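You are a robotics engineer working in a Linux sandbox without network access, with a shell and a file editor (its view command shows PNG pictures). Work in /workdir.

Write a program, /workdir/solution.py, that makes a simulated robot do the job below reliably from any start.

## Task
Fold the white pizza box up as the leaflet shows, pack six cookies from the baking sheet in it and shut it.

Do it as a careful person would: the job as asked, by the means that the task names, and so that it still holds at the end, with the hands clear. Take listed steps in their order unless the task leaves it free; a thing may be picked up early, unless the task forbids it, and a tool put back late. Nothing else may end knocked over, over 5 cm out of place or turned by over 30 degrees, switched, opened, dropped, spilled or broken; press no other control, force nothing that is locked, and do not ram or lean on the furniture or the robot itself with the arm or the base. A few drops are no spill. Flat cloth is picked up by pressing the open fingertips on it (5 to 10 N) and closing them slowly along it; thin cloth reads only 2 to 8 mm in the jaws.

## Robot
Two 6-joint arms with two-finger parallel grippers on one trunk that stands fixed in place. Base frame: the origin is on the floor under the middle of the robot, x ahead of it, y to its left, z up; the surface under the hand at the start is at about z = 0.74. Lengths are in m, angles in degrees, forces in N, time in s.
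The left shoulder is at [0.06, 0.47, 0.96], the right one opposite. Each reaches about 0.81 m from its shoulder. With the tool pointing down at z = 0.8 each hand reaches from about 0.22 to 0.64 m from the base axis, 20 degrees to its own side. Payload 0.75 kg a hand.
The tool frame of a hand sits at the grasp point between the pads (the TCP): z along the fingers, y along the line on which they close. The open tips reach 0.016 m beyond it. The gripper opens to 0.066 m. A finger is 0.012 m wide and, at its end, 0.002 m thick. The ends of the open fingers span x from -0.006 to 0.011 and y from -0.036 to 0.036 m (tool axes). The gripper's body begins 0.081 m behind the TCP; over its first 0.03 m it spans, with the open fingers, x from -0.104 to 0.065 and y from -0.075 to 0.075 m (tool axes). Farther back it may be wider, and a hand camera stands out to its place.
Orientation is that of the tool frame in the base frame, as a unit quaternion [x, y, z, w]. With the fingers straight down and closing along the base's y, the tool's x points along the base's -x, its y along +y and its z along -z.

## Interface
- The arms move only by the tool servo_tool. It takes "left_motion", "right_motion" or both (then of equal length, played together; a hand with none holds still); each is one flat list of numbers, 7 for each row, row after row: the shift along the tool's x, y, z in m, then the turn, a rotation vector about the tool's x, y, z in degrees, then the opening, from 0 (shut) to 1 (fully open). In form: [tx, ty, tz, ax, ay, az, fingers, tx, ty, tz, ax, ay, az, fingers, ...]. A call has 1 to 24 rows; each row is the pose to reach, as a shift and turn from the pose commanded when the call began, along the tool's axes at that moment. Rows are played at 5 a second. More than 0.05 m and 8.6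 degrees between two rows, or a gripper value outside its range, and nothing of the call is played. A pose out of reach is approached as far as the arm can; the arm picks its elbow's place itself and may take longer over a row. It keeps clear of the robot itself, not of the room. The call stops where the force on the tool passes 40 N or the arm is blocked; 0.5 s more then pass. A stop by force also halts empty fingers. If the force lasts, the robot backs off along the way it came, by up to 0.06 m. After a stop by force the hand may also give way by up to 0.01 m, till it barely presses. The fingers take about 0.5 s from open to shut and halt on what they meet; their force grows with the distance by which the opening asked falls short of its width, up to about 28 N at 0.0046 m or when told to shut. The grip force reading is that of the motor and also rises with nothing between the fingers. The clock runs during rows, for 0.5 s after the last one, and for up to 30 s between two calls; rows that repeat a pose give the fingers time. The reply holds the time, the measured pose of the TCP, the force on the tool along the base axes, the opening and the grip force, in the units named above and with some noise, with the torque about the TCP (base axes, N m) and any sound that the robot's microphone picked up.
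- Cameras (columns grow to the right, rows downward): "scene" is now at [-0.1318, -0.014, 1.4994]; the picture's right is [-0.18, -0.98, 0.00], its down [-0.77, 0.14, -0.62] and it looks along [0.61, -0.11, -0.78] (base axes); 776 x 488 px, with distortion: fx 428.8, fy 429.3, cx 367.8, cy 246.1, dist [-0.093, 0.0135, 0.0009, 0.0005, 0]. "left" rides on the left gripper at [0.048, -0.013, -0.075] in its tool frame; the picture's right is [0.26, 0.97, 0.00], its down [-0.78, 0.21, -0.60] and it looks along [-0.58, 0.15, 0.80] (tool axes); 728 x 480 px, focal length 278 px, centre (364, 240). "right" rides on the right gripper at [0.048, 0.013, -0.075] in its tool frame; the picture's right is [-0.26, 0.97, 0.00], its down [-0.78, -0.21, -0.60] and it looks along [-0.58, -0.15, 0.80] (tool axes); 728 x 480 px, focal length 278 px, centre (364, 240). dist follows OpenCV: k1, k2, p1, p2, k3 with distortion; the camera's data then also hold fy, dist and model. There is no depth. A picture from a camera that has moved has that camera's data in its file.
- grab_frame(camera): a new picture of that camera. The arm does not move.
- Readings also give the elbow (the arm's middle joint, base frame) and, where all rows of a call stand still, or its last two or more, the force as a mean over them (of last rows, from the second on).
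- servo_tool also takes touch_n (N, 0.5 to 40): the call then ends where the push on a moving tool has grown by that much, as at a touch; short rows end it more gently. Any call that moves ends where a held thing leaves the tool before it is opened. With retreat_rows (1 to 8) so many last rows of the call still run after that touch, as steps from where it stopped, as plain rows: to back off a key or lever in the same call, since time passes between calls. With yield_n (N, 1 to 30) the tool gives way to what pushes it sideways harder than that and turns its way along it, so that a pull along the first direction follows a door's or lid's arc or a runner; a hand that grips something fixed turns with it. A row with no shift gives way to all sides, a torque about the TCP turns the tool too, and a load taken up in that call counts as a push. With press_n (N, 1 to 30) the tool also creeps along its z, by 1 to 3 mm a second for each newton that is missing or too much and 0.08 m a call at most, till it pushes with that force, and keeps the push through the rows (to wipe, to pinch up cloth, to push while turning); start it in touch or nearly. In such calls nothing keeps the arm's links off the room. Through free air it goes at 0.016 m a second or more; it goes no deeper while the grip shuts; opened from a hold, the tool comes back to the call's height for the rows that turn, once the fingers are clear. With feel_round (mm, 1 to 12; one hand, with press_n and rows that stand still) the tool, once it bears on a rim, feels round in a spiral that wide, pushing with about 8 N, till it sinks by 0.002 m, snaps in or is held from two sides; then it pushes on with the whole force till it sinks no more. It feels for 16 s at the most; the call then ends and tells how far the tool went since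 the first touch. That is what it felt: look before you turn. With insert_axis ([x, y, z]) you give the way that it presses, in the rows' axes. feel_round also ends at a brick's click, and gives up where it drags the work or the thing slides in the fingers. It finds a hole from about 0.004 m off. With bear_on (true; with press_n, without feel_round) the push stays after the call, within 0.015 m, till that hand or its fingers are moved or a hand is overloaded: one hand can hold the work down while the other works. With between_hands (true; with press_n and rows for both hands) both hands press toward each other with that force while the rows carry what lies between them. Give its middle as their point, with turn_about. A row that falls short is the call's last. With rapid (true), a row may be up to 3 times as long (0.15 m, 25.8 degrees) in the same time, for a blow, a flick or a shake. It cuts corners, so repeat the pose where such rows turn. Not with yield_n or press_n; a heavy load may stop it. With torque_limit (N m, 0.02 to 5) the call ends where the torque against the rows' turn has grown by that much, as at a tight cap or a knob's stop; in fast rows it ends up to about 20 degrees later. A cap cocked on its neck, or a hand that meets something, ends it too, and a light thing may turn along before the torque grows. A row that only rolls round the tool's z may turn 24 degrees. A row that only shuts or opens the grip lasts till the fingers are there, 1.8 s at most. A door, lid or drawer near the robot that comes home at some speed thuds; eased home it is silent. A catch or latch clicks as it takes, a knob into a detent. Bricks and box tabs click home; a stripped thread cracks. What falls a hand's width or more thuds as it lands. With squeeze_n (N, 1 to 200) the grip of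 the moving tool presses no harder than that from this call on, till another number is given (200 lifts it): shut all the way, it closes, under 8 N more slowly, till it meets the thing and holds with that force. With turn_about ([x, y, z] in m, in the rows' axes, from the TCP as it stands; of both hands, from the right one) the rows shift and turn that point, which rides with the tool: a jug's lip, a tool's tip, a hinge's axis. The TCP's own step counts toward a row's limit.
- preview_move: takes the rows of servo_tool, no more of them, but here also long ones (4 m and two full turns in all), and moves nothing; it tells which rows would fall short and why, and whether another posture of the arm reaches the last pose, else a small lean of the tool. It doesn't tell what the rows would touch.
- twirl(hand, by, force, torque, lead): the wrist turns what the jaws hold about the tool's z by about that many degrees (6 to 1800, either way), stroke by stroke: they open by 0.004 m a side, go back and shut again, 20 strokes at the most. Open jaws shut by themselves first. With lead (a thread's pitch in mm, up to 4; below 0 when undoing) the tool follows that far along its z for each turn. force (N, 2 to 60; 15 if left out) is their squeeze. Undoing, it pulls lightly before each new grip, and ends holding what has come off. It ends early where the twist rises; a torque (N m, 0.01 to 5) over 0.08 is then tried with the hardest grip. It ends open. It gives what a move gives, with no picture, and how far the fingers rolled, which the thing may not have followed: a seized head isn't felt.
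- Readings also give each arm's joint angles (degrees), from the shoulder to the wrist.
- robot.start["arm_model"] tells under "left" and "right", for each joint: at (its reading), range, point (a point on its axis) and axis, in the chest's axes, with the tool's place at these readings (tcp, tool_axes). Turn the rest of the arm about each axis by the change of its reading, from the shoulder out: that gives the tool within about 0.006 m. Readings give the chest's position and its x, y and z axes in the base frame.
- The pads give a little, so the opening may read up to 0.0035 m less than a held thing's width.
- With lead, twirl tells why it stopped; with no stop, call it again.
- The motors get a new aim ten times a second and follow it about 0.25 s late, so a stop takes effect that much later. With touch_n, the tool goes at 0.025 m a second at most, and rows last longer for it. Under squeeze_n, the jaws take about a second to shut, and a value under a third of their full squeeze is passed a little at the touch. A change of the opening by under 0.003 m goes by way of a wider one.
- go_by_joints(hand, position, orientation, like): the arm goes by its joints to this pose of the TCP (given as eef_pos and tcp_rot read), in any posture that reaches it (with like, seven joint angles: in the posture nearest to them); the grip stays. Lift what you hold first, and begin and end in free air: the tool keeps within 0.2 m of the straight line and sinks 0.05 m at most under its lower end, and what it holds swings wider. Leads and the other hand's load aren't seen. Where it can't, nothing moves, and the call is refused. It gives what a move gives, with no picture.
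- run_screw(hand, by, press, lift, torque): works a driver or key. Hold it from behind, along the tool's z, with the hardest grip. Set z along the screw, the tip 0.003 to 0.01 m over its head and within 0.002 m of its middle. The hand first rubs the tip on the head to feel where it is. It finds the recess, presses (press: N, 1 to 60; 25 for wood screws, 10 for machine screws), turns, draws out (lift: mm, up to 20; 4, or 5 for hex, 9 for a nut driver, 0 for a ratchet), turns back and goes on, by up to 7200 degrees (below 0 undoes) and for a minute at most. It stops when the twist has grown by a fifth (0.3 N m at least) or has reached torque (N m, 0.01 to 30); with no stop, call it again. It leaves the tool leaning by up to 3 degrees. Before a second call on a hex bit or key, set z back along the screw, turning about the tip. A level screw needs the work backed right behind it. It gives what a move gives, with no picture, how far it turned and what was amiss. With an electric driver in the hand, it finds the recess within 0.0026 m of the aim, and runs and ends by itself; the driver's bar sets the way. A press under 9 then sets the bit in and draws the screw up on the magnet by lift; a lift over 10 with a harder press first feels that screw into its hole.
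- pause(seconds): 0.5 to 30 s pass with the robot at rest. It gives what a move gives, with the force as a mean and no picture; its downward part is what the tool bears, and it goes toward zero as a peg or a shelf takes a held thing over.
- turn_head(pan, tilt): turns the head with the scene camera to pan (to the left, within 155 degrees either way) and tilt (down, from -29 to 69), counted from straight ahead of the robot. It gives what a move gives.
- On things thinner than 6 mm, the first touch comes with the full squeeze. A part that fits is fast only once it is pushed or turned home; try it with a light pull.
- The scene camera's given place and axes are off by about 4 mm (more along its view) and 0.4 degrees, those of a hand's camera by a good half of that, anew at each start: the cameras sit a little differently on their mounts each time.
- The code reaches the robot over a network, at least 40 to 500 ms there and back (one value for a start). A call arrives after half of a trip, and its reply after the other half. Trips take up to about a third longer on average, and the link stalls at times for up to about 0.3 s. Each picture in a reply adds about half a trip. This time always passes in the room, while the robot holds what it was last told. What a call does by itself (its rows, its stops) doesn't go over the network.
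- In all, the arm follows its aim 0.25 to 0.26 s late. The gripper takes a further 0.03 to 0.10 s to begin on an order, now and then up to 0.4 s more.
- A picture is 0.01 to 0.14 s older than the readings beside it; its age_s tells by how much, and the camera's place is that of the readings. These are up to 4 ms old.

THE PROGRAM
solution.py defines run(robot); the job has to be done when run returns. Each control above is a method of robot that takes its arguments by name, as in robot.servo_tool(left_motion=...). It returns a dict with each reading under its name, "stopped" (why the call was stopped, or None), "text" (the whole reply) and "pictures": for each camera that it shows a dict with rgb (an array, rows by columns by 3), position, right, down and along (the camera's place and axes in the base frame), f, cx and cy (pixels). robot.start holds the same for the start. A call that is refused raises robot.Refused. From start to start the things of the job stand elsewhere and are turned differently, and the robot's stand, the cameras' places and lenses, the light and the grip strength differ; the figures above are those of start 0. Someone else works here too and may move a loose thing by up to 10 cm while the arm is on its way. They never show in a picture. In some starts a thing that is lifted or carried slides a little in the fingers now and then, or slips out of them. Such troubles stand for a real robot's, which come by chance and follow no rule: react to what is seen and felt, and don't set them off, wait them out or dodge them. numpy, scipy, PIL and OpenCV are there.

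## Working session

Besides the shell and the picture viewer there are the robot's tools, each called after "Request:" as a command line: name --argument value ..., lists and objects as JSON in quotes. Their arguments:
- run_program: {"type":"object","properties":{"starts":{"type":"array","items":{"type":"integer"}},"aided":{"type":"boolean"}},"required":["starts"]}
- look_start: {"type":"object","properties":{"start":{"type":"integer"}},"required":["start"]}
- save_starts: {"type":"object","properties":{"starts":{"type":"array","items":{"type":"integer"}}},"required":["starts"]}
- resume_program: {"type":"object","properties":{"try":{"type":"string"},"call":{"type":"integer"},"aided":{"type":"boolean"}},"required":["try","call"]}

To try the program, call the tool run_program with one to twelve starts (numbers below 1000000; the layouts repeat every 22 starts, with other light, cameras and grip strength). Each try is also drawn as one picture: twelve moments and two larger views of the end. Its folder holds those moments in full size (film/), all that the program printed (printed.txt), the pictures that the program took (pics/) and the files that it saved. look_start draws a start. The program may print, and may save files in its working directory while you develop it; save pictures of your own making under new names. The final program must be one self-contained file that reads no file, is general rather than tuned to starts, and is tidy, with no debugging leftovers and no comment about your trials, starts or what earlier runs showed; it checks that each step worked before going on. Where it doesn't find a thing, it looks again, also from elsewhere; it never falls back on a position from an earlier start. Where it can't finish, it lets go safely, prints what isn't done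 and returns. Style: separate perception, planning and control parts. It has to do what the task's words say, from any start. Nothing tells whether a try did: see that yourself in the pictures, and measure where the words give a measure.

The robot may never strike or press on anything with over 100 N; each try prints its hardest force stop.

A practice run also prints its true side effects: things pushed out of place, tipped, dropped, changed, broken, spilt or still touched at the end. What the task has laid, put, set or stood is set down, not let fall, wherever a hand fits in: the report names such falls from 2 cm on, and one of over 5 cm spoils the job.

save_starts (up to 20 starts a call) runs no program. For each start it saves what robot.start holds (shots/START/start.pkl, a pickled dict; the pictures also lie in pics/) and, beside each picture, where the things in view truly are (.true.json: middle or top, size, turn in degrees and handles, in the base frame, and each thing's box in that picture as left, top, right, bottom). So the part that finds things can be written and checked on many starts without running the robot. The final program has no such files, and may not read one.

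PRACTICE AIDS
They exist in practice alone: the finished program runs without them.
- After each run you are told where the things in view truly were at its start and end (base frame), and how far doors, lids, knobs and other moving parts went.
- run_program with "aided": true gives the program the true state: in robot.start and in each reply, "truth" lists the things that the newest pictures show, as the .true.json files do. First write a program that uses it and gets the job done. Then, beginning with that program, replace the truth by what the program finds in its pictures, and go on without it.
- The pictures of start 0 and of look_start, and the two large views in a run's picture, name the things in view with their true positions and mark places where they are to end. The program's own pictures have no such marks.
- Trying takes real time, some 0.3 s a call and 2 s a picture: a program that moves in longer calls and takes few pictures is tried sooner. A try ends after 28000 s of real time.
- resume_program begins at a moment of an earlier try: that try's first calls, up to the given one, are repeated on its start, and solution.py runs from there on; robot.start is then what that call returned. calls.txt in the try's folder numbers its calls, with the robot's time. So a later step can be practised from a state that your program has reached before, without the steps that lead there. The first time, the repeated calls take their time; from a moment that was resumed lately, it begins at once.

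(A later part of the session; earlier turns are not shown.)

Request:
run_program --starts '[31,30,33,29,35,23,27,41]' --aided true

```text
start 31: the program ran to its end; ended at 1005 s after 636 calls; force stops 1, the hardest at 40 N; side effects: none; picture: runs/063_start31/film.png
truly, at the start (base frame, m): white pizza box middle [0.368, -0.26, 0.741], turned -169.0 degrees; cookie middle [0.306, 0.07, 0.753], turned 174.0 degrees; white pizza box inside top [0.369, -0.262, 0.743], turned -169.0 degrees; cookie middle [0.465, 0.108, 0.753], turned -26.0 degrees; cookie middle [0.484, 0.031, 0.753], turned -76.0 degrees; cookie middle [0.404, 0.011, 0.753], turned 24.0 degrees; cookie middle [0.325, -0.008, 0.753], turned 124.0 degrees; cookie middle [0.386, 0.089, 0.753], turned 74.0 degrees; white pizza box front wall middle [0.344, -0.137, 0.741], turned to -0.0 degrees (shut 90.0, open 0.0); white pizza box wall top middle [0.339, -0.11, 0.741], turned to -0.0 degrees (shut 90.0, open 0.0); white pizza box right side middle [0.25, -0.284, 0.741], turned to 0.0 degrees (shut 90.0, open 0.0); white pizza box left side middle [0.487, -0.237, 0.741], turned to 0.0 degrees (shut 90.0, open 0.0); white pizza box inner wall middle [0.334, -0.084, 0.741], turned to 0.0 degrees (shut 90.0, open 0.0); baking sheet middle [0.395, 0.05, 0.742], turned 104.0 degrees; white pizza box right front ear middle [0.226, -0.158, 0.741], turned to -0.0 degrees (shut 90.0, open 0.0); white pizza box left front ear middle [0.462, -0.112, 0.741], turned to -0.0 degrees (shut 90.0, open 0.0)
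truly, at the end (base frame, m): white pizza box middle [0.329, -0.158, 0.741], turned -179.0 degrees; cookie middle [0.306, 0.072, 0.753], turned 173.0 degrees; white pizza box inside top [0.329, -0.159, 0.743], turned -179.0 degrees; cookie middle [0.466, 0.109, 0.753], turned -27.0 degrees; cookie middle [0.483, 0.031, 0.753], turned -77.0 degrees; cookie middle [0.404, 0.013, 0.753], turned 23.0 degrees; cookie middle [0.324, -0.006, 0.753], turned 123.0 degrees; cookie middle [0.386, 0.091, 0.753], turned 73.0 degrees; white pizza box wall top middle [0.327, -0.059, 0.789], turned to 92.6 degrees (shut 90.0, open 0.0); white pizza box right front ear middle [0.26, -0.06, 0.766], turned to 89.6 degrees (shut 90.0, open 0.0); white pizza box left side middle [0.425, -0.156, 0.766], turned to 91.5 degrees (shut 90.0, open 0.0); white pizza box inner wall middle [0.328, -0.063, 0.766], turned to 86.5 degrees (shut 90.0, open 0.0); white pizza box front wall middle [0.327, -0.056, 0.766], turned to 89.4 degrees (shut 90.0, open 0.0); white pizza box right side middle [0.233, -0.159, 0.766], turned to 89.8 degrees (shut 90.0, open 0.0); white pizza box left back ear middle [0.4, -0.257, 0.765], turned to 84.7 degrees (shut 90.0, open 0.0); baking sheet middle [0.395, 0.052, 0.742], turned 103.0 degrees
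truly, parts that move: white pizza box front wall turns from 90 (shut) to 0 (open) degrees: -0 at the start, -0.2 to 90.9 on the way, 89.4 at the end; white pizza box wall top turns from 90 (shut) to 0 (open) degrees: -0 at the start, -0 to 94.9 on the way, 92.6 at the end; white pizza box right side turns from 90 (shut) to 0 (open) degrees: 0 at the start, 0 to 134.4 on the way, 89.8 at the end; white pizza box left side turns from 90 (shut) to 0 (open) degrees: 0 at the start, 0 to 135.7 on the way, 91.5 at the end; white pizza box inner wall turns from 90 (shut) to 0 (open) degrees: 0 at the start, 0 to 114.3 on the way, 86.5 at the end; white pizza box right front ear turns from 90 (shut) to 0 (open) degrees: -0 at the start, -0.3 to 144.7 on the way, 89.6 at the end; white pizza box left front ear turns from 90 (shut) to 0 (open) degrees: -0 at the start, -1.9 to 148.5 on the way, 89.6 at the end; white pizza box right back ear turns from 90 (shut) to 0 (open) degrees: 0 at the start, -0.3 to 161.4 on the way, 86.4 at the end
uesses()])
    ~~~~~~~~~~~~^^^^^^^^^^^^^^^^^^^^^^^^^^^^^^^^^^^^^^^^^^^^^^^^^^^^^^^^^^^^^^^^^^^^^^^^^^^^^^^^^^^^
  File "solution.py", line 64, in g
    r=f(s,*a,**k)
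  File "/workdir/job.py", line 1704, in persist
    act()
    ~~~^^
  File "/workdir/job.py", line 1987, in act
    self.roll_front()
    ~~~~~~~~~~~~~~~^^
  File "solution.py", line 63, in g
    if before: before(s,*a)
               ~~~~~~^^^^^^
  File "solution.py", line 115, in rolls
    if S.rolls>3: raise TimeoutError('dev abort: rolls')
                  ^^^^^^^^^^^^^^^^^^^^^^^^^^^^^^^^^^^^^^
TimeoutError: dev abort: rolls

start 30: the program ran to its end; ended at 1041 s after 645 calls; force stops 1, the hardest at 40 N; side effects: none; picture: runs/063_start30/film.png
truly, at the start (base frame, m): white pizza box middle [0.379, -0.275, 0.741], turned 168.0 degrees; cookie middle [0.478, 0.087, 0.753], turned -64.0 degrees; white pizza box inside top [0.379, -0.276, 0.743], turned 168.0 degrees; cookie middle [0.323, -0.01, 0.753], turned 146.0 degrees; cookie middle [0.487, 0.008, 0.753], turned -14.0 degrees; cookie middle [0.405, -0.001, 0.753], turned -114.0 degrees; cookie middle [0.396, 0.079, 0.753], turned -164.0 degrees; cookie middle [0.315, 0.07, 0.753], turned 96.0 degrees; baking sheet middle [0.401, 0.039, 0.742], turned -84.0 degrees; stand pillar middle [0.516, 0.252, 0.789], turned -90.0 degrees; white pizza box right front ear middle [0.287, -0.125, 0.741], turned to -0.0 degrees (shut 90.0, open 0.0); stand pillar middle [0.568, 0.252, 0.789], turned -90.0 degrees; white pizza box inner wall middle [0.416, -0.098, 0.741], turned to 0.0 degrees (shut 90.0, open 0.0); white pizza box front wall middle [0.405, -0.151, 0.741], turned to -0.0 degrees (shut 90.0, open 0.0); white pizza box right side middle [0.261, -0.25, 0.741], turned to 0.0 degrees (shut 90.0, open 0.0); white pizza box wall top middle [0.41, -0.125, 0.741], turned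 to -0.0 degrees (shut 90.0, open 0.0)
truly, at the end (base frame, m): white pizza box middle [0.311, -0.16, 0.742], turned 180.0 degrees; cookie middle [0.478, 0.087, 0.753], turned -64.0 degrees; white pizza box inside top [0.311, -0.162, 0.743], turned 180.0 degrees; cookie middle [0.323, -0.01, 0.753], turned 146.0 degrees; cookie middle [0.487, 0.008, 0.753], turned -14.0 degrees; cookie middle [0.405, -0.001, 0.753], turned -114.0 degrees; cookie middle [0.396, 0.079, 0.753], turned -164.0 degrees; cookie middle [0.315, 0.07, 0.753], turned 96.0 degrees; white pizza box left side middle [0.408, -0.161, 0.766], turned to 90.6 degrees (shut 90.0, open 0.0); white pizza box left front ear middle [0.379, -0.062, 0.765], turned to 89.6 degrees (shut 90.0, open 0.0); white pizza box left back ear middle [0.38, -0.262, 0.765], turned to 84.6 degrees (shut 90.0, open 0.0); white pizza box wall top middle [0.312, -0.062, 0.789], turned to 93.9 degrees (shut 90.0, open 0.0); white pizza box inner wall middle [0.312, -0.066, 0.765], turned to 85.2 degrees (shut 90.0, open 0.0); white pizza box front wall middle [0.312, -0.058, 0.766], turned to 89.4 degrees (shut 90.0, open 0.0); white pizza box back wall middle [0.31, -0.286, 0.742], turned to -0.0 degrees (shut 90.0, open 0.0); white pizza box right front ear middle [0.245, -0.061, 0.766], turned to 89.6 degrees (shut 90.0, open 0.0)
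truly, parts that move: white pizza box right front ear turns from 90 (shut) to 0 (open) degrees: -0 at the start, -0.1 to 150.3 on the way, 89.6 at the end; white pizza box inner wall turns from 90 (shut) to 0 (open) degrees: 0 at the start, -0.1 to 110.5 on the way, 85.2 at the end; white pizza box front wall turns from 90 (shut) to 0 (open) degrees: -0 at the start, -0.2 to 90.6 on the way, 89.4 at the end; white pizza box right side turns from 90 (shut) to 0 (open) degrees: 0 at the start, 0 to 133.4 on the way, 89.8 at the end; white pizza box wall top turns from 90 (shut) to 0 (open) degrees: -0 at the start, -0 to 96.6 on the way, 93.9 at the end; white pizza box left front ear turns from 90 (shut) to 0 (open) degrees: -0 at the start, -1.4 to 143.3 on the way, 89.6 at the end; white pizza box lid turns from 90 (shut) to 0 (open) degrees: 0 at the start, -0.1 to 0.2 on the way, -0 at the end; white pizza box right lid wing turns from 90 (shut) to 0 (open) degrees: 0 at the start, 0 to 0.4 on the way, 0.4 at the end
uesses()])
    ~~~~~~~~~~~~^^^^^^^^^^^^^^^^^^^^^^^^^^^^^^^^^^^^^^^^^^^^^^^^^^^^^^^^^^^^^^^^^^^^^^^^^^^^^^^^^^^^
  File "solution.py", line 64, in g
    r=f(s,*a,**k)
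  File "/workdir/job.py", line 1704, in persist
    act()
    ~~~^^
  File "/workdir/job.py", line 1987, in act
    self.roll_front()
    ~~~~~~~~~~~~~~~^^
  File "solution.py", line 63, in g
    if before: before(s,*a)
               ~~~~~~^^^^^^
  File "solution.py", line 115, in rolls
    if S.rolls>3: raise TimeoutError('dev abort: rolls')
                  ^^^^^^^^^^^^^^^^^^^^^^^^^^^^^^^^^^^^^^
TimeoutError: dev abort: rolls

start 33: the program ran to its end; ended at 1345 s after 798 calls; force stops 0; side effects: none; picture: runs/063_start33/film.png
truly, at the start (base frame, m): white pizza box middle [0.446, -0.249, 0.741], turned -168.0 degrees; cookie middle [0.39, 0.085, 0.753], turned 157.0 degrees; white pizza box inside top [0.446, -0.251, 0.743], turned -168.0 degrees; cookie middle [0.381, 0.166, 0.753], turned 57.0 degrees; cookie middle [0.46, 0.176, 0.753], turned 7.0 degrees; cookie middle [0.47, 0.094, 0.753], turned 107.0 degrees; cookie middle [0.4, 0.003, 0.753], turned -103.0 degrees; cookie middle [0.48, 0.013, 0.753], turned -153.0 degrees; white pizza box right front ear middle [0.302, -0.149, 0.741], turned to -0.0 degrees (shut 90.0, open 0.0); white pizza box front wall middle [0.42, -0.126, 0.741], turned to -0.0 degrees (shut 90.0, open 0.0); baking sheet middle [0.43, 0.089, 0.742], turned -173.0 degrees; white pizza box wall top middle [0.415, -0.099, 0.741], turned to -0.0 degrees (shut 90.0, open 0.0); white pizza box inner wall middle [0.409, -0.073, 0.741], turned to 0.0 degrees (shut 90.0, open 0.0); white pizza box right side middle [0.328, -0.274, 0.741], turned to 0.0 degrees (shut 90.0, open 0.0); white pizza box left front ear middle [0.538, -0.1, 0.741], turned to -0.0 degrees (shut 90.0, open 0.0); white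 pizza box right back ear middle [0.354, -0.396, 0.741], turned to 0.0 degrees (shut 90.0, open 0.0)
truly, at the end (base frame, m): white pizza box middle [0.425, -0.157, 0.741], turned -178.0 degrees; white pizza box inside top [0.425, -0.158, 0.743], turned -178.0 degrees; white pizza box back wall middle [0.428, -0.259, 0.766], turned to 88.2 degrees (shut 90.0, open 0.0); white pizza box right lid wing middle [0.333, -0.164, 0.767], turned to 91.0 degrees (shut 90.0, open 0.0); white pizza box right side middle [0.328, -0.16, 0.766], turned to 89.6 degrees (shut 90.0, open 0.0); white pizza box lid middle [0.425, -0.163, 0.786], turned to 93.8 degrees (shut 90.0, open 0.0); pink ice cream ball middle [0.626, 0.34, 0.771], turned -20.0 degrees; stand pillar middle [0.616, 0.252, 0.789], turned -90.0 degrees; purple t-shirt middle [0.439, -0.807, 0.771]; white pizza box left side middle [0.521, -0.153, 0.766], turned to 89.6 degrees (shut 90.0, open 0.0)
truly, parts that move: white pizza box right front ear turns from 90 (shut) to 0 (open) degrees: -0 at the start, -0.7 to 142.5 on the way, 89.6 at the end; white pizza box front wall turns from 90 (shut) to 0 (open) degrees: -0 at the start, -0.1 to 90.6 on the way, 89.5 at the end; white pizza box wall top turns from 90 (shut) to 0 (open) degrees: -0 at the start, -0.3 to 81.2 on the way, 80.1 at the end; white pizza box inner wall turns from 90 (shut) to 0 (open) degrees: 0 at the start, 0 to 112.2 on the way, 98.9 at the end; white pizza box right side turns from 90 (shut) to 0 (open) degrees: 0 at the start, 0 to 134.2 on the way, 89.6 at the end; white pizza box left front ear turns from 90 (shut) to 0 (open) degrees: -0 at the start, -4.2 to 147.9 on the way, 90.1 at the end; white pizza box right back ear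 turns from 90 (shut) to 0 (open) degrees: 0 at the start, -0.2 to 161.9 on the way, 91.1 at the end; white pizza box left side turns from 90 (shut) to 0 (open) degrees: 0 at the start, 0 to 137.3 on the way, 89.6 at the end
Done: the box is folded, packed with six cookies and shut.

start 29: the program ran to its end; ended at 1043 s after 564 calls; force stops 1, the hardest at 40 N; side effects: none; picture: runs/063_start29/film.png
truly, at the start (base frame, m): white pizza box middle [0.468, -0.193, 0.741], turned 178.0 degrees; cookie middle [0.363, 0.145, 0.753], turned 140.0 degrees; white pizza box inside top [0.467, -0.194, 0.743], turned 178.0 degrees; cookie middle [0.446, 0.225, 0.753], turned -170.0 degrees; cookie middle [0.527, 0.145, 0.753], turned -20.0 degrees; cookie middle [0.528, 0.225, 0.753], turned -70.0 degrees; cookie middle [0.364, 0.225, 0.753], turned 90.0 degrees; cookie middle [0.445, 0.145, 0.753], turned -120.0 degrees; baking sheet middle [0.445, 0.185, 0.742], turned -90.0 degrees; white pizza box right front ear middle [0.351, -0.061, 0.741], turned to -0.0 degrees (shut 90.0, open 0.0); white pizza box front wall middle [0.472, -0.067, 0.741], turned to -0.0 degrees (shut 90.0, open 0.0); white pizza box wall top middle [0.473, -0.039, 0.741], turned to -0.0 degrees (shut 90.0, open 0.0); white pizza box inner wall middle [0.474, -0.013, 0.741], turned to 0.0 degrees (shut 90.0, open 0.0); white pizza box right side middle [0.347, -0.188, 0.741], turned to 0.0 degrees (shut 90.0, open 0.0); stand pillar middle [0.616, 0.302, 0.789], turned -90.0 degrees; white pizza box left front ear middle [0.592, -0.069, 0.741], turned to -0.0 degrees (shut 90.0, open 0.0)
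truly, at the end (base frame, m): white pizza box middle [0.361, -0.127, 0.742], turned 171.0 degrees; cookie middle [0.363, 0.145, 0.753], turned 140.0 degrees; white pizza box inside top [0.361, -0.128, 0.743], turned 171.0 degrees; cookie middle [0.446, 0.225, 0.753], turned -170.0 degrees; cookie middle [0.527, 0.145, 0.753], turned -20.0 degrees; cookie middle [0.528, 0.225, 0.753], turned -70.0 degrees; cookie middle [0.364, 0.225, 0.753], turned 90.0 degrees; cookie middle [0.445, 0.145, 0.753], turned -120.0 degrees; white pizza box lid flap middle [0.304, -0.485, 0.742], turned to 0.8 degrees (shut 90.0, open 0.0); white pizza box lid middle [0.323, -0.37, 0.741], turned to 0.0 degrees (shut 90.0, open 0.0); white pizza box left lid wing middle [0.419, -0.389, 0.759], turned to 70.8 degrees (shut 90.0, open 0.0); white pizza box right lid wing middle [0.213, -0.356, 0.742], turned to 0.1 degrees (shut 90.0, open 0.0); white pizza box back wall middle [0.341, -0.251, 0.742], turned to -0.0 degrees (shut 90.0, open 0.0); white pizza box right back ear middle [0.277, -0.212, 0.766], turned to 90.8 degrees (shut 90.0, open 0.0); white pizza box left back ear middle [0.414, -0.237, 0.766], turned to 85.6 degrees (shut 90.0, open 0.0); purple t-shirt middle [0.439, -0.757, 0.771]
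truly, parts that move: white pizza box right front ear turns from 90 (shut) to 0 (open) degrees: -0 at the start, -0.1 to 147.6 on the way, 89.6 at the end; white pizza box front wall turns from 90 (shut) to 0 (open) degrees: -0 at the start, -0.2 to 90.6 on the way, 89.4 at the end; white pizza box wall top turns from 90 (shut) to 0 (open) degrees: -0 at the start, -0.3 to 97.4 on the way, 91.5 at the end; white pizza box inner wall turns from 90 (shut) to 0 (open) degrees: 0 at the start, 0 to 110.5 on the way, 87.7 at the end; white pizza box right side turns from 90 (shut) to 0 (open) degrees: 0 at the start, 0 to 133.6 on the way, 89.3 at the end; white pizza box left front ear turns from 90 (shut) to 0 (open) degrees: -0 at the start, -2.3 to 149.4 on the way, 89.6 at the end; white pizza box right back ear turns from 90 (shut) to 0 (open) degrees: 0 at the start, -0.6 to 162 on the way, 90.8 at the end; white pizza box right lid wing turns from 90 (shut) to 0 (open) degrees: 0 at the start, 0 to 0.1 on the way, 0.1 at the end
Not done: folding the left wing up.

start 35: the program ran to its end; ended at 806 s after 527 calls; force stops 2, the hardest at 40 N; side effects: none; picture: runs/063_start35/film.png
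truly, at the start (base frame, m): white pizza box middle [0.357, -0.199, 0.741], turned -148.0 degrees; cookie middle [0.478, 0.12, 0.753], turned -20.0 degrees; white pizza box inside top [0.357, -0.201, 0.743], turned -148.0 degrees; cookie middle [0.478, 0.2, 0.753], turned -70.0 degrees; cookie middle [0.396, 0.2, 0.753], turned -170.0 degrees; cookie middle [0.314, 0.12, 0.753], turned 140.0 degrees; cookie middle [0.314, 0.2, 0.753], turned 90.0 degrees; cookie middle [0.396, 0.12, 0.753], turned -120.0 degrees; baking sheet middle [0.396, 0.16, 0.742], turned -90.0 degrees; white pizza box front wall middle [0.29, -0.092, 0.741], turned to -0.0 degrees (shut 90.0, open 0.0); white pizza box wall top middle [0.276, -0.069, 0.741], turned to 0.0 degrees (shut 90.0, open 0.0); white pizza box inner wall middle [0.262, -0.046, 0.741], turned to 0.0 degrees (shut 90.0, open 0.0); white pizza box left front ear middle [0.392, -0.027, 0.741], turned to -0.0 degrees (shut 90.0, open 0.0); white pizza box left side middle [0.459, -0.135, 0.741], turned to 0.0 degrees (shut 90.0, open 0.0); stand pillar middle [0.516, 0.352, 0.789], turned -90.0 degrees; white pizza box right side middle [0.254, -0.263, 0.741], turned to 0.0 degrees (shut 90.0, open 0.0)
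truly, at the end (base frame, m): white pizza box middle [0.329, -0.112, 0.741], turned 178.0 degrees; cookie middle [0.478, 0.12, 0.753], turned -20.0 degrees; white pizza box inside top [0.329, -0.114, 0.743], turned 178.0 degrees; cookie middle [0.478, 0.2, 0.753], turned -70.0 degrees; cookie middle [0.396, 0.2, 0.753], turned -170.0 degrees; cookie middle [0.314, 0.12, 0.753], turned 140.0 degrees; cookie middle [0.314, 0.2, 0.753], turned 90.0 degrees; cookie middle [0.396, 0.12, 0.753], turned -120.0 degrees; white pizza box right front ear middle [0.261, -0.009, 0.769], turned to 85.0 degrees (shut 90.0, open 0.0); white pizza box inner wall middle [0.332, -0.015, 0.794], turned to 71.1 degrees (shut 90.0, open 0.0); white pizza box wall top middle [0.332, 0.009, 0.788], turned to 38.5 degrees (shut 90.0, open 0.0); white pizza box front wall middle [0.332, 0.0, 0.763], turned to 64.7 degrees (shut 90.0, open 0.0); white pizza box left side middle [0.428, -0.115, 0.766], turned to 83.3 degrees (shut 90.0, open 0.0); white pizza box left front ear middle [0.402, -0.013, 0.769], turned to 85.1 degrees (shut 90.0, open 0.0); white pizza box right side middle [0.23, -0.109, 0.766], turned to 83.3 degrees (shut 90.0, open 0.0); white pizza box left back ear middle [0.399, -0.215, 0.768], turned to 84.2 degrees (shut 90.0, open 0.0)
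truly, parts that move: white pizza box front wall turns from 90 (shut) to 0 (open) degrees: -0 at the start, -0.5 to 90.6 on the way, 64.7 at the end; white pizza box wall top turns from 90 (shut) to 0 (open) degrees: 0 at the start, 0 to 81.2 on the way, 38.5 at the end; white pizza box inner wall turns from 90 (shut) to 0 (open) degrees: 0 at the start, 0 to 120.5 on the way, 71.1 at the end; white pizza box left front ear turns from 90 (shut) to 0 (open) degrees: -0 at the start, -3.2 to 147.5 on the way, 85.1 at the end; white pizza box left side turns from 90 (shut) to 0 (open) degrees: 0 at the start, 0 to 136.3 on the way, 83.3 at the end; white pizza box right side turns from 90 (shut) to 0 (open) degrees: 0 at the start, 0 to 135.2 on the way, 83.3 at the end; white pizza box right back ear turns from 90 (shut) to 0 (open) degrees: 0 at the start, -1.6 to 162.9 on the way, 84.4 at the end; white pizza box right lid wing turns from 90 (shut) to 0 (open) degrees: 0 at the start, 0 to 0.4 on the way, 0.3 at the end
folding the front wall and locking it: stopped in row 2 (left hand): the held thing left the tool; the commanded pose is now the measured one
folding the front wall and locking it: stopped in row 5 (left hand): the force on the tool passed its limit at 40 N (the readings are from after the stop); the commanded pose is now the measured one
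uesses()])
    ~~~~~~~~~~~~^^^^^^^^^^^^^^^^^^^^^^^^^^^^^^^^^^^^^^^^^^^^^^^^^^^^^^^^^^^^^^^^^^^^^^^^^^^^^^^^^^^^
  File "solution.py", line 64, in g
    r=f(s,*a,**k)
  File "/workdir/job.py", line 1704, in persist
    act()
    ~~~^^
  File "/workdir/job.py", line 1987, in act
    self.roll_front()
    ~~~~~~~~~~~~~~~^^
  File "solution.py", line 63, in g
    if before: before(s,*a)
               ~~~~~~^^^^^^
  File "solution.py", line 115, in rolls
    if S.rolls>3: raise TimeoutError('dev abort: rolls')
                  ^^^^^^^^^^^^^^^^^^^^^^^^^^^^^^^^^^^^^^
TimeoutError: dev abort: rolls

start 23: the program ran to its end; ended at 920 s after 666 calls; force stops 1, the hardest at 40 N; side effects: none; picture: runs/063_start23/film.png
truly, at the start (base frame, m): white pizza box middle [0.322, -0.074, 0.741], turned 158.0 degrees; cookie middle [0.317, 0.225, 0.753], turned 114.0 degrees; white pizza box inside top [0.322, -0.076, 0.743], turned 158.0 degrees; cookie middle [0.481, 0.237, 0.753], turned -86.0 degrees; cookie middle [0.393, 0.311, 0.753], turned 64.0 degrees; cookie middle [0.475, 0.317, 0.753], turned -36.0 degrees; cookie middle [0.399, 0.231, 0.753], turned 14.0 degrees; cookie middle [0.311, 0.305, 0.753], turned 164.0 degrees; stand pillar middle [0.466, 0.402, 0.789], turned -90.0 degrees; stand pillar middle [0.518, 0.402, 0.789], turned -90.0 degrees; pink ice cream ball middle [0.476, 0.49, 0.771], turned -20.0 degrees; wafer roll middle [0.566, 0.402, 0.783], turned -90.0 degrees; purple ice cream ball middle [0.546, 0.49, 0.771], turned 120.0 degrees; wafer roll middle [0.602, 0.402, 0.783], turned -90.0 degrees; white pizza box right side middle [0.21, -0.029, 0.741], turned to 0.0 degrees (shut 90.0, open 0.0); white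 pizza box right front ear middle [0.258, 0.089, 0.741], turned to -0.0 degrees (shut 90.0, open 0.0)
truly, at the end (base frame, m): white pizza box middle [0.373, -0.083, 0.741], turned 177.0 degrees; cookie middle [0.317, 0.225, 0.753], turned 114.0 degrees; white pizza box inside top [0.373, -0.085, 0.743], turned 177.0 degrees; cookie middle [0.481, 0.237, 0.753], turned -86.0 degrees; cookie middle [0.393, 0.311, 0.753], turned 64.0 degrees; cookie middle [0.475, 0.317, 0.753], turned -36.0 degrees; cookie middle [0.399, 0.231, 0.753], turned 14.0 degrees; cookie middle [0.311, 0.305, 0.753], turned 164.0 degrees; white pizza box wall top middle [0.378, 0.016, 0.789], turned to 93.4 degrees (shut 90.0, open 0.0); white pizza box front wall middle [0.378, 0.019, 0.766], turned to 89.4 degrees (shut 90.0, open 0.0); white pizza box inner wall middle [0.377, 0.012, 0.766], turned to 85.7 degrees (shut 90.0, open 0.0); white pizza box left side middle [0.47, -0.087, 0.766], turned to 89.8 degrees (shut 90.0, open 0.0); white pizza box left front ear middle [0.445, 0.013, 0.766], turned to 89.6 degrees (shut 90.0, open 0.0); white pizza box right side middle [0.277, -0.079, 0.766], turned to 91.5 degrees (shut 90.0, open 0.0); white pizza box left back ear middle [0.438, -0.186, 0.766], turned to 86.3 degrees (shut 90.0, open 0.0); box leaflet middle [0.667, -0.095, 0.873], turned -86.0 degrees
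truly, parts that move: white pizza box right side turns from 90 (shut) to 0 (open) degrees: 0 at the start, -0.1 to 134.9 on the way, 91.5 at the end; white pizza box right front ear turns from 90 (shut) to 0 (open) degrees: -0 at the start, -1.3 to 146.1 on the way, 89.6 at the end; white pizza box front wall turns from 90 (shut) to 0 (open) degrees: -0 at the start, -0.1 to 90.6 on the way, 89.4 at the end; white pizza box wall top turns from 90 (shut) to 0 (open) degrees: -0 at the start, -0 to 95.7 on the way, 93.4 at the end; white pizza box inner wall turns from 90 (shut) to 0 (open) degrees: 0 at the start, 0 to 111.2 on the way, 85.7 at the end; white pizza box lid flap turns from 90 (shut) to 0 (open) degrees: 0 at the start, 0 to 0 on the way, 0 at the end; white pizza box left lid wing turns from 90 (shut) to 0 (open) degrees: 0 at the start, 0 to 0.4 on the way, 0.4 at the end; white pizza box lid turns from 90 (shut) to 0 (open) degrees: -0 at the start, -0.1 to 0.2 on the way, -0 at the end
uesses()])
    ~~~~~~~~~~~~^^^^^^^^^^^^^^^^^^^^^^^^^^^^^^^^^^^^^^^^^^^^^^^^^^^^^^^^^^^^^^^^^^^^^^^^^^^^^^^^^^^^
  File "solution.py", line 64, in g
    r=f(s,*a,**k)
  File "/workdir/job.py", line 1704, in persist
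    act()
    ~~~^^
  File "/workdir/job.py", line 1987, in act
    self.roll_front()
    ~~~~~~~~~~~~~~~^^
  File "solution.py", line 63, in g
    if before: before(s,*a)
               ~~~~~~^^^^^^
  File "solution.py", line 115, in rolls
    if S.rolls>3: raise TimeoutError('dev abort: rolls')
                  ^^^^^^^^^^^^^^^^^^^^^^^^^^^^^^^^^^^^^^
TimeoutError: dev abort: rolls

start 27: the program ran to its end; ended at 918 s after 666 calls; force stops 1, the hardest at 40 N; side effects: none; picture: runs/063_start27/film.png
truly, at the start (base frame, m): white pizza box middle [0.311, -0.299, 0.741], turned -157.0 degrees; cookie middle [0.36, 0.051, 0.753], turned -3.0 degrees; white pizza box inside top [0.312, -0.301, 0.743], turned -157.0 degrees; cookie middle [0.298, 0.147, 0.753], turned 147.0 degrees; cookie middle [0.378, 0.128, 0.753], turned 47.0 degrees; cookie middle [0.28, 0.069, 0.753], turned 97.0 degrees; cookie middle [0.458, 0.11, 0.753], turned -53.0 degrees; cookie middle [0.439, 0.032, 0.753], turned -103.0 degrees; baking sheet middle [0.369, 0.089, 0.742], turned 77.0 degrees; stand pillar middle [0.466, 0.252, 0.789], turned -90.0 degrees; white pizza box left side middle [0.423, -0.253, 0.741], turned to 0.0 degrees (shut 90.0, open 0.0); white pizza box left front ear middle [0.373, -0.135, 0.741], turned to -0.0 degrees (shut 90.0, open 0.0); white pizza box front wall middle [0.263, -0.183, 0.741], turned to -0.0 degrees (shut 90.0, open 0.0); white pizza box wall top middle [0.252, -0.158, 0.741], turned to 0.0 degrees (shut 90.0, open 0.0); white pizza box inner wall middle [0.242, -0.133, 0.741], turned to 0.0 degrees (shut 90.0, open 0.0); stand pillar middle [0.518, 0.252, 0.789], turned -90.0 degrees
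truly, at the end (base frame, m): white pizza box middle [0.357, -0.144, 0.741], turned 179.0 degrees; cookie middle [0.36, 0.051, 0.753], turned -3.0 degrees; white pizza box inside top [0.357, -0.146, 0.743], turned 179.0 degrees; cookie middle [0.298, 0.147, 0.753], turned 147.0 degrees; cookie middle [0.378, 0.128, 0.753], turned 47.0 degrees; cookie middle [0.28, 0.069, 0.753], turned 97.0 degrees; cookie middle [0.458, 0.11, 0.753], turned -53.0 degrees; cookie middle [0.439, 0.032, 0.753], turned -103.0 degrees; white pizza box wall top middle [0.359, -0.045, 0.789], turned to 93.5 degrees (shut 90.0, open 0.0); white pizza box left side middle [0.453, -0.145, 0.766], turned to 91.5 degrees (shut 90.0, open 0.0); white pizza box front wall middle [0.359, -0.042, 0.766], turned to 89.4 degrees (shut 90.0, open 0.0); white pizza box inner wall middle [0.359, -0.049, 0.766], turned to 85.7 degrees (shut 90.0, open 0.0); white pizza box right side middle [0.261, -0.142, 0.766], turned to 89.8 degrees (shut 90.0, open 0.0); white pizza box left back ear middle [0.425, -0.246, 0.765], turned to 84.2 degrees (shut 90.0, open 0.0); baking sheet middle [0.369, 0.089, 0.742], turned 77.0 degrees; white pizza box back wall middle [0.355, -0.27, 0.741], turned to 0.0 degrees (shut 90.0, open 0.0)
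truly, parts that move: white pizza box left side turns from 90 (shut) to 0 (open) degrees: 0 at the start, 0 to 135.9 on the way, 91.5 at the end; white pizza box left front ear turns from 90 (shut) to 0 (open) degrees: -0 at the start, -2 to 149.9 on the way, 90.1 at the end; white pizza box front wall turns from 90 (shut) to 0 (open) degrees: -0 at the start, -0.1 to 90.6 on the way, 89.4 at the end; white pizza box wall top turns from 90 (shut) to 0 (open) degrees: 0 at the start, -0.4 to 94.7 on the way, 93.5 at the end; white pizza box inner wall turns from 90 (shut) to 0 (open) degrees: 0 at the start, 0 to 110.8 on the way, 85.7 at the end; white pizza box left back ear turns from 90 (shut) to 0 (open) degrees: 0 at the start, -2.2 to 163.8 on the way, 84.2 at the end; white pizza box right back ear turns from 90 (shut) to 0 (open) degrees: 0 at the start, -0.1 to 162.8 on the way, 86.2 at the end; white pizza box back wall turns from 90 (shut) to 0 (open) degrees: -0 at the start, -0.7 to 4.3 on the way, 0 at the end
uesses()])
    ~~~~~~~~~~~~^^^^^^^^^^^^^^^^^^^^^^^^^^^^^^^^^^^^^^^^^^^^^^^^^^^^^^^^^^^^^^^^^^^^^^^^^^^^^^^^^^^^
  File "solution.py", line 64, in g
    r=f(s,*a,**k)
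  File "/workdir/job.py", line 1704, in persist
    act()
    ~~~^^
  File "/workdir/job.py", line 1987, in act
    self.roll_front()
    ~~~~~~~~~~~~~~~^^
  File "solution.py", line 63, in g
    if before: before(s,*a)
               ~~~~~~^^^^^^
  File "solution.py", line 115, in rolls
    if S.rolls>3: raise TimeoutError('dev abort: rolls')
                  ^^^^^^^^^^^^^^^^^^^^^^^^^^^^^^^^^^^^^^
TimeoutError: dev abort: rolls

start 41: the program ran to its end; ended at 823 s after 500 calls; force stops 2, the hardest at 40 N; side effects: none; picture: runs/063_start41/film.png
truly, at the start (base frame, m): white pizza box middle [0.448, -0.24, 0.741], turned -175.0 degrees; cookie middle [0.585, 0.194, 0.753], turned -17.0 degrees; white pizza box inside top [0.448, -0.242, 0.743], turned -175.0 degrees; cookie middle [0.51, 0.162, 0.753], turned 83.0 degrees; cookie middle [0.434, 0.13, 0.753], turned -177.0 degrees; cookie middle [0.541, 0.088, 0.753], turned 33.0 degrees; cookie middle [0.466, 0.056, 0.753], turned 133.0 degrees; cookie middle [0.616, 0.12, 0.753], turned -67.0 degrees; white pizza box right side middle [0.328, -0.251, 0.741], turned to 0.0 degrees (shut 90.0, open 0.0); white pizza box right front ear middle [0.316, -0.124, 0.741], turned to -0.0 degrees (shut 90.0, open 0.0); white pizza box front wall middle [0.437, -0.115, 0.741], turned to -0.0 degrees (shut 90.0, open 0.0); white pizza box wall top middle [0.434, -0.087, 0.741], turned to -0.0 degrees (shut 90.0, open 0.0); white pizza box inner wall middle [0.432, -0.061, 0.741], turned to 0.0 degrees (shut 90.0, open 0.0); baking sheet middle [0.525, 0.125, 0.742], turned 113.0 degrees; white pizza box right back ear middle [0.339, -0.376, 0.741], turned to 0.0 degrees (shut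 90.0, open 0.0); white pizza box back wall middle [0.459, -0.365, 0.741], turned to -0.0 degrees (shut 90.0, open 0.0)
truly, at the end (base frame, m): white pizza box middle [0.374, -0.127, 0.742], turned 176.0 degrees; cookie middle [0.585, 0.194, 0.753], turned -17.0 degrees; white pizza box inside top [0.374, -0.129, 0.743], turned 176.0 degrees; cookie middle [0.51, 0.162, 0.753], turned 83.0 degrees; cookie middle [0.434, 0.13, 0.753], turned -177.0 degrees; cookie middle [0.541, 0.088, 0.753], turned 33.0 degrees; cookie middle [0.466, 0.056, 0.753], turned 133.0 degrees; cookie middle [0.616, 0.12, 0.753], turned -67.0 degrees; white pizza box lid flap middle [0.346, -0.488, 0.742], turned to 0.0 degrees (shut 90.0, open 0.0); white pizza box right lid wing middle [0.244, -0.367, 0.742], turned to 0.1 degrees (shut 90.0, open 0.0); white pizza box lid middle [0.355, -0.373, 0.741], turned to 0.0 degrees (shut 90.0, open 0.0); white pizza box left lid wing middle [0.465, -0.385, 0.742], turned to 0.9 degrees (shut 90.0, open 0.0); white pizza box right back ear middle [0.292, -0.218, 0.77], turned to 92.3 degrees (shut 90.0, open 0.0); white pizza box back wall middle [0.364, -0.253, 0.742], turned to -0.0 degrees (shut 90.0, open 0.0); white pizza box left back ear middle [0.44, -0.233, 0.77], turned to 85.9 degrees (shut 90.0, open 0.0); purple t-shirt middle [0.439, -0.757, 0.771]
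truly, parts that move: white pizza box right side turns from 90 (shut) to 0 (open) degrees: 0 at the start, 0 to 133.6 on the way, 79.5 at the end; white pizza box right front ear turns from 90 (shut) to 0 (open) degrees: -0 at the start, -0.6 to 146.6 on the way, 86.7 at the end; white pizza box front wall turns from 90 (shut) to 0 (open) degrees: -0 at the start, -0.1 to 90.6 on the way, 51.5 at the end; white pizza box wall top turns from 90 (shut) to 0 (open) degrees: -0 at the start, -0.5 to 86.1 on the way, 35.9 at the end; white pizza box inner wall turns from 90 (shut) to 0 (open) degrees: 0 at the start, 0 to 111.1 on the way, 65.5 at the end; white pizza box right back ear turns from 90 (shut) to 0 (open) degrees: 0 at the start, -0.1 to 160.8 on the way, 92.3 at the end; white pizza box back wall turns from 90 (shut) to 0 (open) degrees: -0 at the start, -1.1 to 3.4 on the way, -0 at the end; white pizza box left side turns from 90 (shut) to 0 (open) degrees: 0 at the start, 0 to 133 on the way, 79.4 at the end
folding the front wall and locking it: stopped in row 4 (left hand): the force on the tool passed its limit at 40 N (the readings are from after the stop); the commanded pose is now the measured one
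folding the front wall and locking it: stopped in row 7 (left hand): the force on the tool passed its limit at 40 N (the readings are from after the stop); the commanded pose is now the measured one
uesses()])
    ~~~~~~~~~~~~^^^^^^^^^^^^^^^^^^^^^^^^^^^^^^^^^^^^^^^^^^^^^^^^^^^^^^^^^^^^^^^^^^^^^^^^^^^^^^^^^^^^
  File "solution.py", line 64, in g
    r=f(s,*a,**k)
  File "/workdir/job.py", line 1704, in persist
    act()
    ~~~^^
  File "/workdir/job.py", line 1987, in act
    self.roll_front()
    ~~~~~~~~~~~~~~~^^
  File "solution.py", line 63, in g
    if before: before(s,*a)
               ~~~~~~^^^^^^
  File "solution.py", line 115, in rolls
    if S.rolls>3: raise TimeoutError('dev abort: rolls')
                  ^^^^^^^^^^^^^^^^^^^^^^^^^^^^^^^^^^^^^^
TimeoutError: dev abort: rolls
```

```bash
cd /workdir; for s in 23 27; do f=runs/063_start$s/log.txt; t=$(grep -n "plan lock" $f | head -1 | cut -d: -f1); echo == $s; tail -n +$t $f | head -34 | sed -E 's/stopped in //; s/\(the readings.*//; s/; the commanded.*//; s/ ls=[0-9]+//; s/ rs=[0-9]+//; s/ [rl]fe=[0-9]+//g; s/ +/ /g' | cut -c1-110; done
```

```text
== 23
 657 plan lock r (-0.08,30,15,1) c1
 667 #339 r [-77 -91 71] e [0 1 -0] F [-2 -1 2] w0 (368,-73,175) fw=90 wt=69 iw=111
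 667 look#342r m0.77 (367,-76,175)[-1 -3 0]t1 wt=90/69 iw=88/111 rbe=81/86 | 
 670 #344 r [-78 -93 57] e [1 -0 1] F [6 7 2] w0 (369,-73,175) fw=90 wt=69 iw=111
 672 #347 r [-79 -91 57] e [-0 -1 1] F [8 7 2] w0 (370,-72,176) fw=90 wt=69 iw=111
 675 #350 l [54 -96 13] e [-4 1 5] F [-1 1 -3] w9 (371,-73,176) fw=90 wt=71 iw=109
 676 #353 r [-78 -90 51] e [0 -0 -0] F [0 2 17] w0 (371,-72,176) fw=90 wt=70 iw=109
 678 #356 r [-78 -90 51] e [0 -0 -0] F [7 7 23] w0 (371,-72,176) fw=90 wt=70 iw=109
 680 #359 r [-78 -90 51] e [-0 -1 -0] F [-2 -1 33] w0 (371,-72,176) fw=90 wt=82 iw=98
 682 #362 l [54 -96 14] e [-1 -0 1] F [-0 1 -2] w12 (371,-72,176) fw=90 wt=92 iw=87
 684 #365 r [-78 -90 48] e [-0 0 -3] F [-0 0 29] w0 (371,-72,176) fw=90 wt=94 iw=85
 686 #368 l [55 -96 15] e [-0 0 0] F [-1 1 0] w8 (372,-73,176) fw=90 wt=94 iw=86
 688 #371 r [-77 -89 48] e [-0 1 -3] F [7 8 22] w0 (372,-72,176) fw=90 wt=94 iw=86
 690 #374 l [55 -96 15] e [-0 0 0] F [-2 0 -0] w9 (372,-73,176) fw=90 wt=95 iw=86
 692 #377 r [-77 -91 47] e [-1 -0 -4] F [2 3 31] w0 (372,-73,176) fw=90 wt=95 iw=86
 694 #380 l [55 -96 15] e [1 0 0] F [1 -1 -1] w12 (372,-73,176) fw=90 wt=95 iw=86
 695 #383 r [-77 -91 47] e [-0 0 -4] F [2 2 31] w0 (372,-73,176) fw=90 wt=95 iw=85
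 698 #386 l [53 -97 16] e [-0 1 0] F [-2 3 0] w8 (372,-73,177) fw=90 wt=95 iw=86
 699 #389 r [-78 -89 48] e [-1 0 -3] F [6 7 19] w0 (373,-73,177) fw=90 wt=95 iw=86
 701 #392 l [54 -96 16] e [-0 0 0] F [-3 4 -0] w10 (373,-73,177) fw=90 wt=95 iw=86
 703 #395 r [-78 -89 47] e [-1 0 -4] F [0 -0 32] w0 (373,-73,177) fw=90 wt=95 iw=86
 705 #398 l [54 -97 16] e [0 -1 0] F [-2 3 -1] w12 (373,-73,177) fw=90 wt=95 iw=86
 707 #401 r [-78 -89 47] e [-1 0 -4] F [-0 1 33] w0 (373,-73,177) fw=90 wt=95 iw=85
 709 #404 l [55 -96 17] e [1 0 1] F [1 -0 -1] w18 (373,-73,177) fw=90 wt=95 iw=85
 711 #407 r [-78 -89 47] e [-1 0 -4] F [1 1 32] w0 (373,-73,177) fw=90 wt=95 iw=85
 713 #410 l [55 -96 72] e [-0 -1 -5] F [-1 0 -2] w40 (373,-73,177) fw=90 wt=95 iw=85
 715 #413 r [-78 -29 85] e [-3 1 -1] F [-8 -6 -3] w0 (373,-73,177) fw=90 wt=95 iw=85
 715 look#416l m0.77 (372,-76,177)[-1 -3 -0] fw=88/90 wt=91/95 iw=89/85 | [1 -1 -0][-0.0 -0.0 0.0]
 715 > roll_front
 715 plan wall r (rs,0.055,1,-3,25) c2
 727 look#420r m0.73 (372,-77,177)[-1 -4 -0] iw=91/85 | [1 1 -0][-0.2 -0.0 -0.2]
 733 shut r 2.1
 734 #425 r [99 56 22] e [0 -2 1] F [-1 -1 15] w2 (375,-73,177) fw=89 wt=94 iw=86
 734 look#427 m0.76 (374,-76,177)[-1 -3 -0] iw=91/86 | 
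== 27
 695 plan lock r (-0.08,20,25,1) c1
 703 #384 r [-74 -91 73] e [4 2 2] F [-0 1 1] w0 (353,-141,177) fw=90 wt=69 iw=111
 703 look#387r m0.78 (352,-144,177)[-1 -3 0]t1 wt=90/69 iw=88/111/90 | [0 -1 -1][-0.0 0.1 -0.2]
 705 #389 r [-81 -93 56] e [-1 -2 0] F [3 3 2] w0 (353,-140,178) fw=90 wt=69 iw=111
 706 #392 r [-80 -92 56] e [0 -0 -0] F [-8 -7 -2] w0 (353,-141,178) fw=90 wt=69 iw=111
 709 #395 l [54 -96 14] e [-1 0 3] F [-1 3 0] w10 (353,-141,178) fw=90 wt=71 iw=108
 710 SOUND heard: click, click
 710 #398 r [-80 -90 51] e [0 1 -0] F [7 7 16] w0 (353,-141,178) fw=90 wt=81 iw=99
 712 #401 l [63 -109 32] e [9 -15 -42] F [-6 10 -18] w40 (353,-141,178) fw=89 wt=82 iw=98
 714 #404 r [-80 -28 84] e [-1 3 -2] F [-6 -4 -2] w0 (353,-141,178) fw=90 wt=82 iw=98
 714 look#407l m0.76 (351,-143,178)[-2 -2 -0] fw=90/90 wt=53/82 iw=60/98/90 BAD | 
 714 > roll_front
 714 plan wall r (ls,0.055,1,-3,25) c2
 731 look#412r m0.77 (351,-143,178)[-2 -2 -0] wt=53/82 iw=61/98 BAD | [-1 1 1][-0.1 -0.1 0.3]
 735 shut r 2.4
 736 #416 r [-94 59 22] e [-1 0 1] F [1 2 14] w2 (354,-140,178) fw=90 wt=82 iw=98
 736 look#418 m0.75 (352,-143,178)[-2 -3 -0] wt=56/82 iw=62/98 BAD | 
 736 plan roll l (0,0.05,1,0) c2
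 742 #420 l [58 -101 58] e [6 -2 -1] F [-0 1 3] w66 (354,-140,178) fw=90 wt=82 iw=98
 742 look#423l m0.72 (352,-143,178)[-2 -3 -0] wt=56/82 iw=62/98 BAD | [1 -2 -0][-0.3 0.3 0.1]
 746 #425 l [50 -84 28] e [-1 -2 -0] F [-1 -0 -0] w34 (354,-141,178) fw=90 wt=82 iw=98
 748 #428 l [52 -86 26] e [0 5 1] F [4 -7 1] w37 (354,-141,178) fw=90 wt=82 iw=98
 749 #431 l [51 -92 23] e [-0 -1 -0] F [3 -6 1] w26 (354,-141,178) fw=90 wt=82 iw=98
 752 #434 l [50 -87 8] e [-1 -1 -2] F [4 -8 3] w27 (354,-141,178) fw=90 wt=81 iw=98
 753 #437 l [50 -86 8] e [-1 -1 -2] F [-3 3 -4] w27 (354,-141,178) fw=90 wt=81 iw=98
 755 #440 l [51 -95 11] e [-0 3 1] F [-8 15 -6] w9 (355,-143,179) fw=90 wt=81 iw=100
 762 #443 l [51 -96 12] e [0 -0 1] F [-6 11 -6] w9 (355,-143,179) fw=90 wt=81 iw=100
 763 shut l 8.8
 764 #447 r [-94 59 22] e [-2 1 0] F [-1 -2 2] w2 (354,-143,179) fw=90 wt=81 iw=100
 766 #450 r [-91 73 57] e [1 -2 -1] F [-4 -1 -2] w55 (354,-143,179) fw=90 wt=81 iw=100
 766 look#453r m0.79 (354,-147,178)[-0 -4 -1]t1 wt=90/81 iw=88/100 | [0 -1 1][-0.2 -0.2 0.3]
 766 plan lock r (-0.08,20,25,1) c1
 775 #456 r [-79 -88 71] e [2 2 0] F [-1 1 2] w0 (354,-143,179) fw=90 wt=81 iw=100
 775 look#459r m0.77 (354,-147,178)[0 -4 -1]t1 wt=90/81 iw=88/100 rbe=82/86 | [0 -1 -2][-0.1 -0.2 0.0]
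```

```bash
cd /workdir; for s in 31 30 33 29 35 23 27 41; do echo "== $s"; grep "SOUND\|STOP\|> roll\|!!\|shut l [0-9.]*$" runs/063_start$s/log.txt | awk '$1>500' | sed -E 's/stopped in //; s/\(the readings.*//; s/; the commanded.*//; s/ +/ /g; s/the held thing left the tool/SLIP/; s/the force on the tool passed its limit at//; s/SOUND heard://; s/folding the front wall and locking it//' | cut -c1-50 | tr '\n' ';' | cut -c1-700; echo; done; grep -n -i "click" runs/063_start23/calls.txt | head; sed -n 355,364p runs/063_start23/calls.txt | cut -c1-200
```

```text
== 31
 647 > roll_front; 686 STOP row 5 (left hand): SLIP; 704 shut l 8.4; 732  click, click; 736 > roll_front; 789 shut l 8.4; 890 > roll_front; 938 shut l 8.9;

== 30
 634 > roll_front; 675 STOP row 5 (left hand): SLIP; 684 STOP row 2 (left hand): SLIP; 694 shut l 8.5; 736  click, click; 741 > roll_front; 796 shut l 8.7; 897 > roll_front; 944 shut l 8.6;

== 33
 536 > roll_front; 578 shut l 8.6; 597  click, click; 955 shut l 48.7; 964 STOP row 3 (left hand): the force on the tool; 992 STOP row 5 (right hand): the force on the too;1010 shut l 49.2;1018 STOP row 3 (left hand): the force on the tool;1066 shut l 48.6;1074 STOP row 4 (left hand): the force on the tool;1120 shut l 49.0;1178 shut l 49.1;1189 STOP row 6 (left hand): the force on the tool;1345 !! Done: the box is folded, packed with six c;

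== 29
 610 > roll_front; 649 STOP row 5 (left hand): SLIP; 657 STOP row 2 (left hand): SLIP; 659 STOP row 2 (left hand): SLIP; 662 STOP row 2 (left hand): SLIP; 671 shut l 8.2; 712  click, click;1032 STOP row 5 (right hand): SLIP;1034 !! Not done: folding the left wing up.;

== 35
 596 > roll_front; 636 shut l 8.2; 655 STOP row 2 (left hand): SLIP; 657 STOP row 2 (left hand): SLIP; 657 !! : row 2 (left hand): SLIP; 662 STOP row 4 (left hand):  40 N ; 677 > roll_front; 706 STOP row 5 (left hand):  40 N ; 706 !! : row 5 (left hand):  40 N ; 722 > roll_front; 754 STOP row 2 (left hand): SLIP; 760 shut l 8.2; 778 STOP row 3 (left hand): SLIP; 794  click, click;

== 23
 512 shut l 2.1; 604 > roll_front; 654 shut l 8.6; 715 > roll_front; 754 shut l 8.6; 810 > roll_front; 863 shut l 8.5;

== 27
 641 > roll_front; 673 STOP row 5 (left hand): SLIP; 678 STOP row 8 (left hand): SLIP; 691 shut l 8.6; 710  click, click; 714 > roll_front; 763 shut l 8.8; 781 STOP row 3 (left hand): SLIP; 825 > roll_front; 866 shut l 8.8;

== 41
 576 > roll_front; 610 STOP row 5 (left hand): SLIP; 617 STOP row 2 (left hand): SLIP; 630 shut l 8.8; 650 STOP row 2 (left hand): SLIP; 699 > roll_front; 736 STOP row 4 (left hand):  40 N ; 736 !! : row 4 (left hand):  40 N ; 770 > roll_front; 804 STOP row 7 (left hand):  40 N ; 804 !! : row 7 (left hand):  40 N ;

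355 678.1 s servo_tool
356 678.3 s grab_frame
357 678.5 s grab_frame
358 679.9 s servo_tool
359 680.1 s grab_frame
360 680.3 s grab_frame
361 682.1 s servo_tool
362 682.2 s grab_frame
363 682.5 s grab_frame
364 683.9 s servo_tool
```

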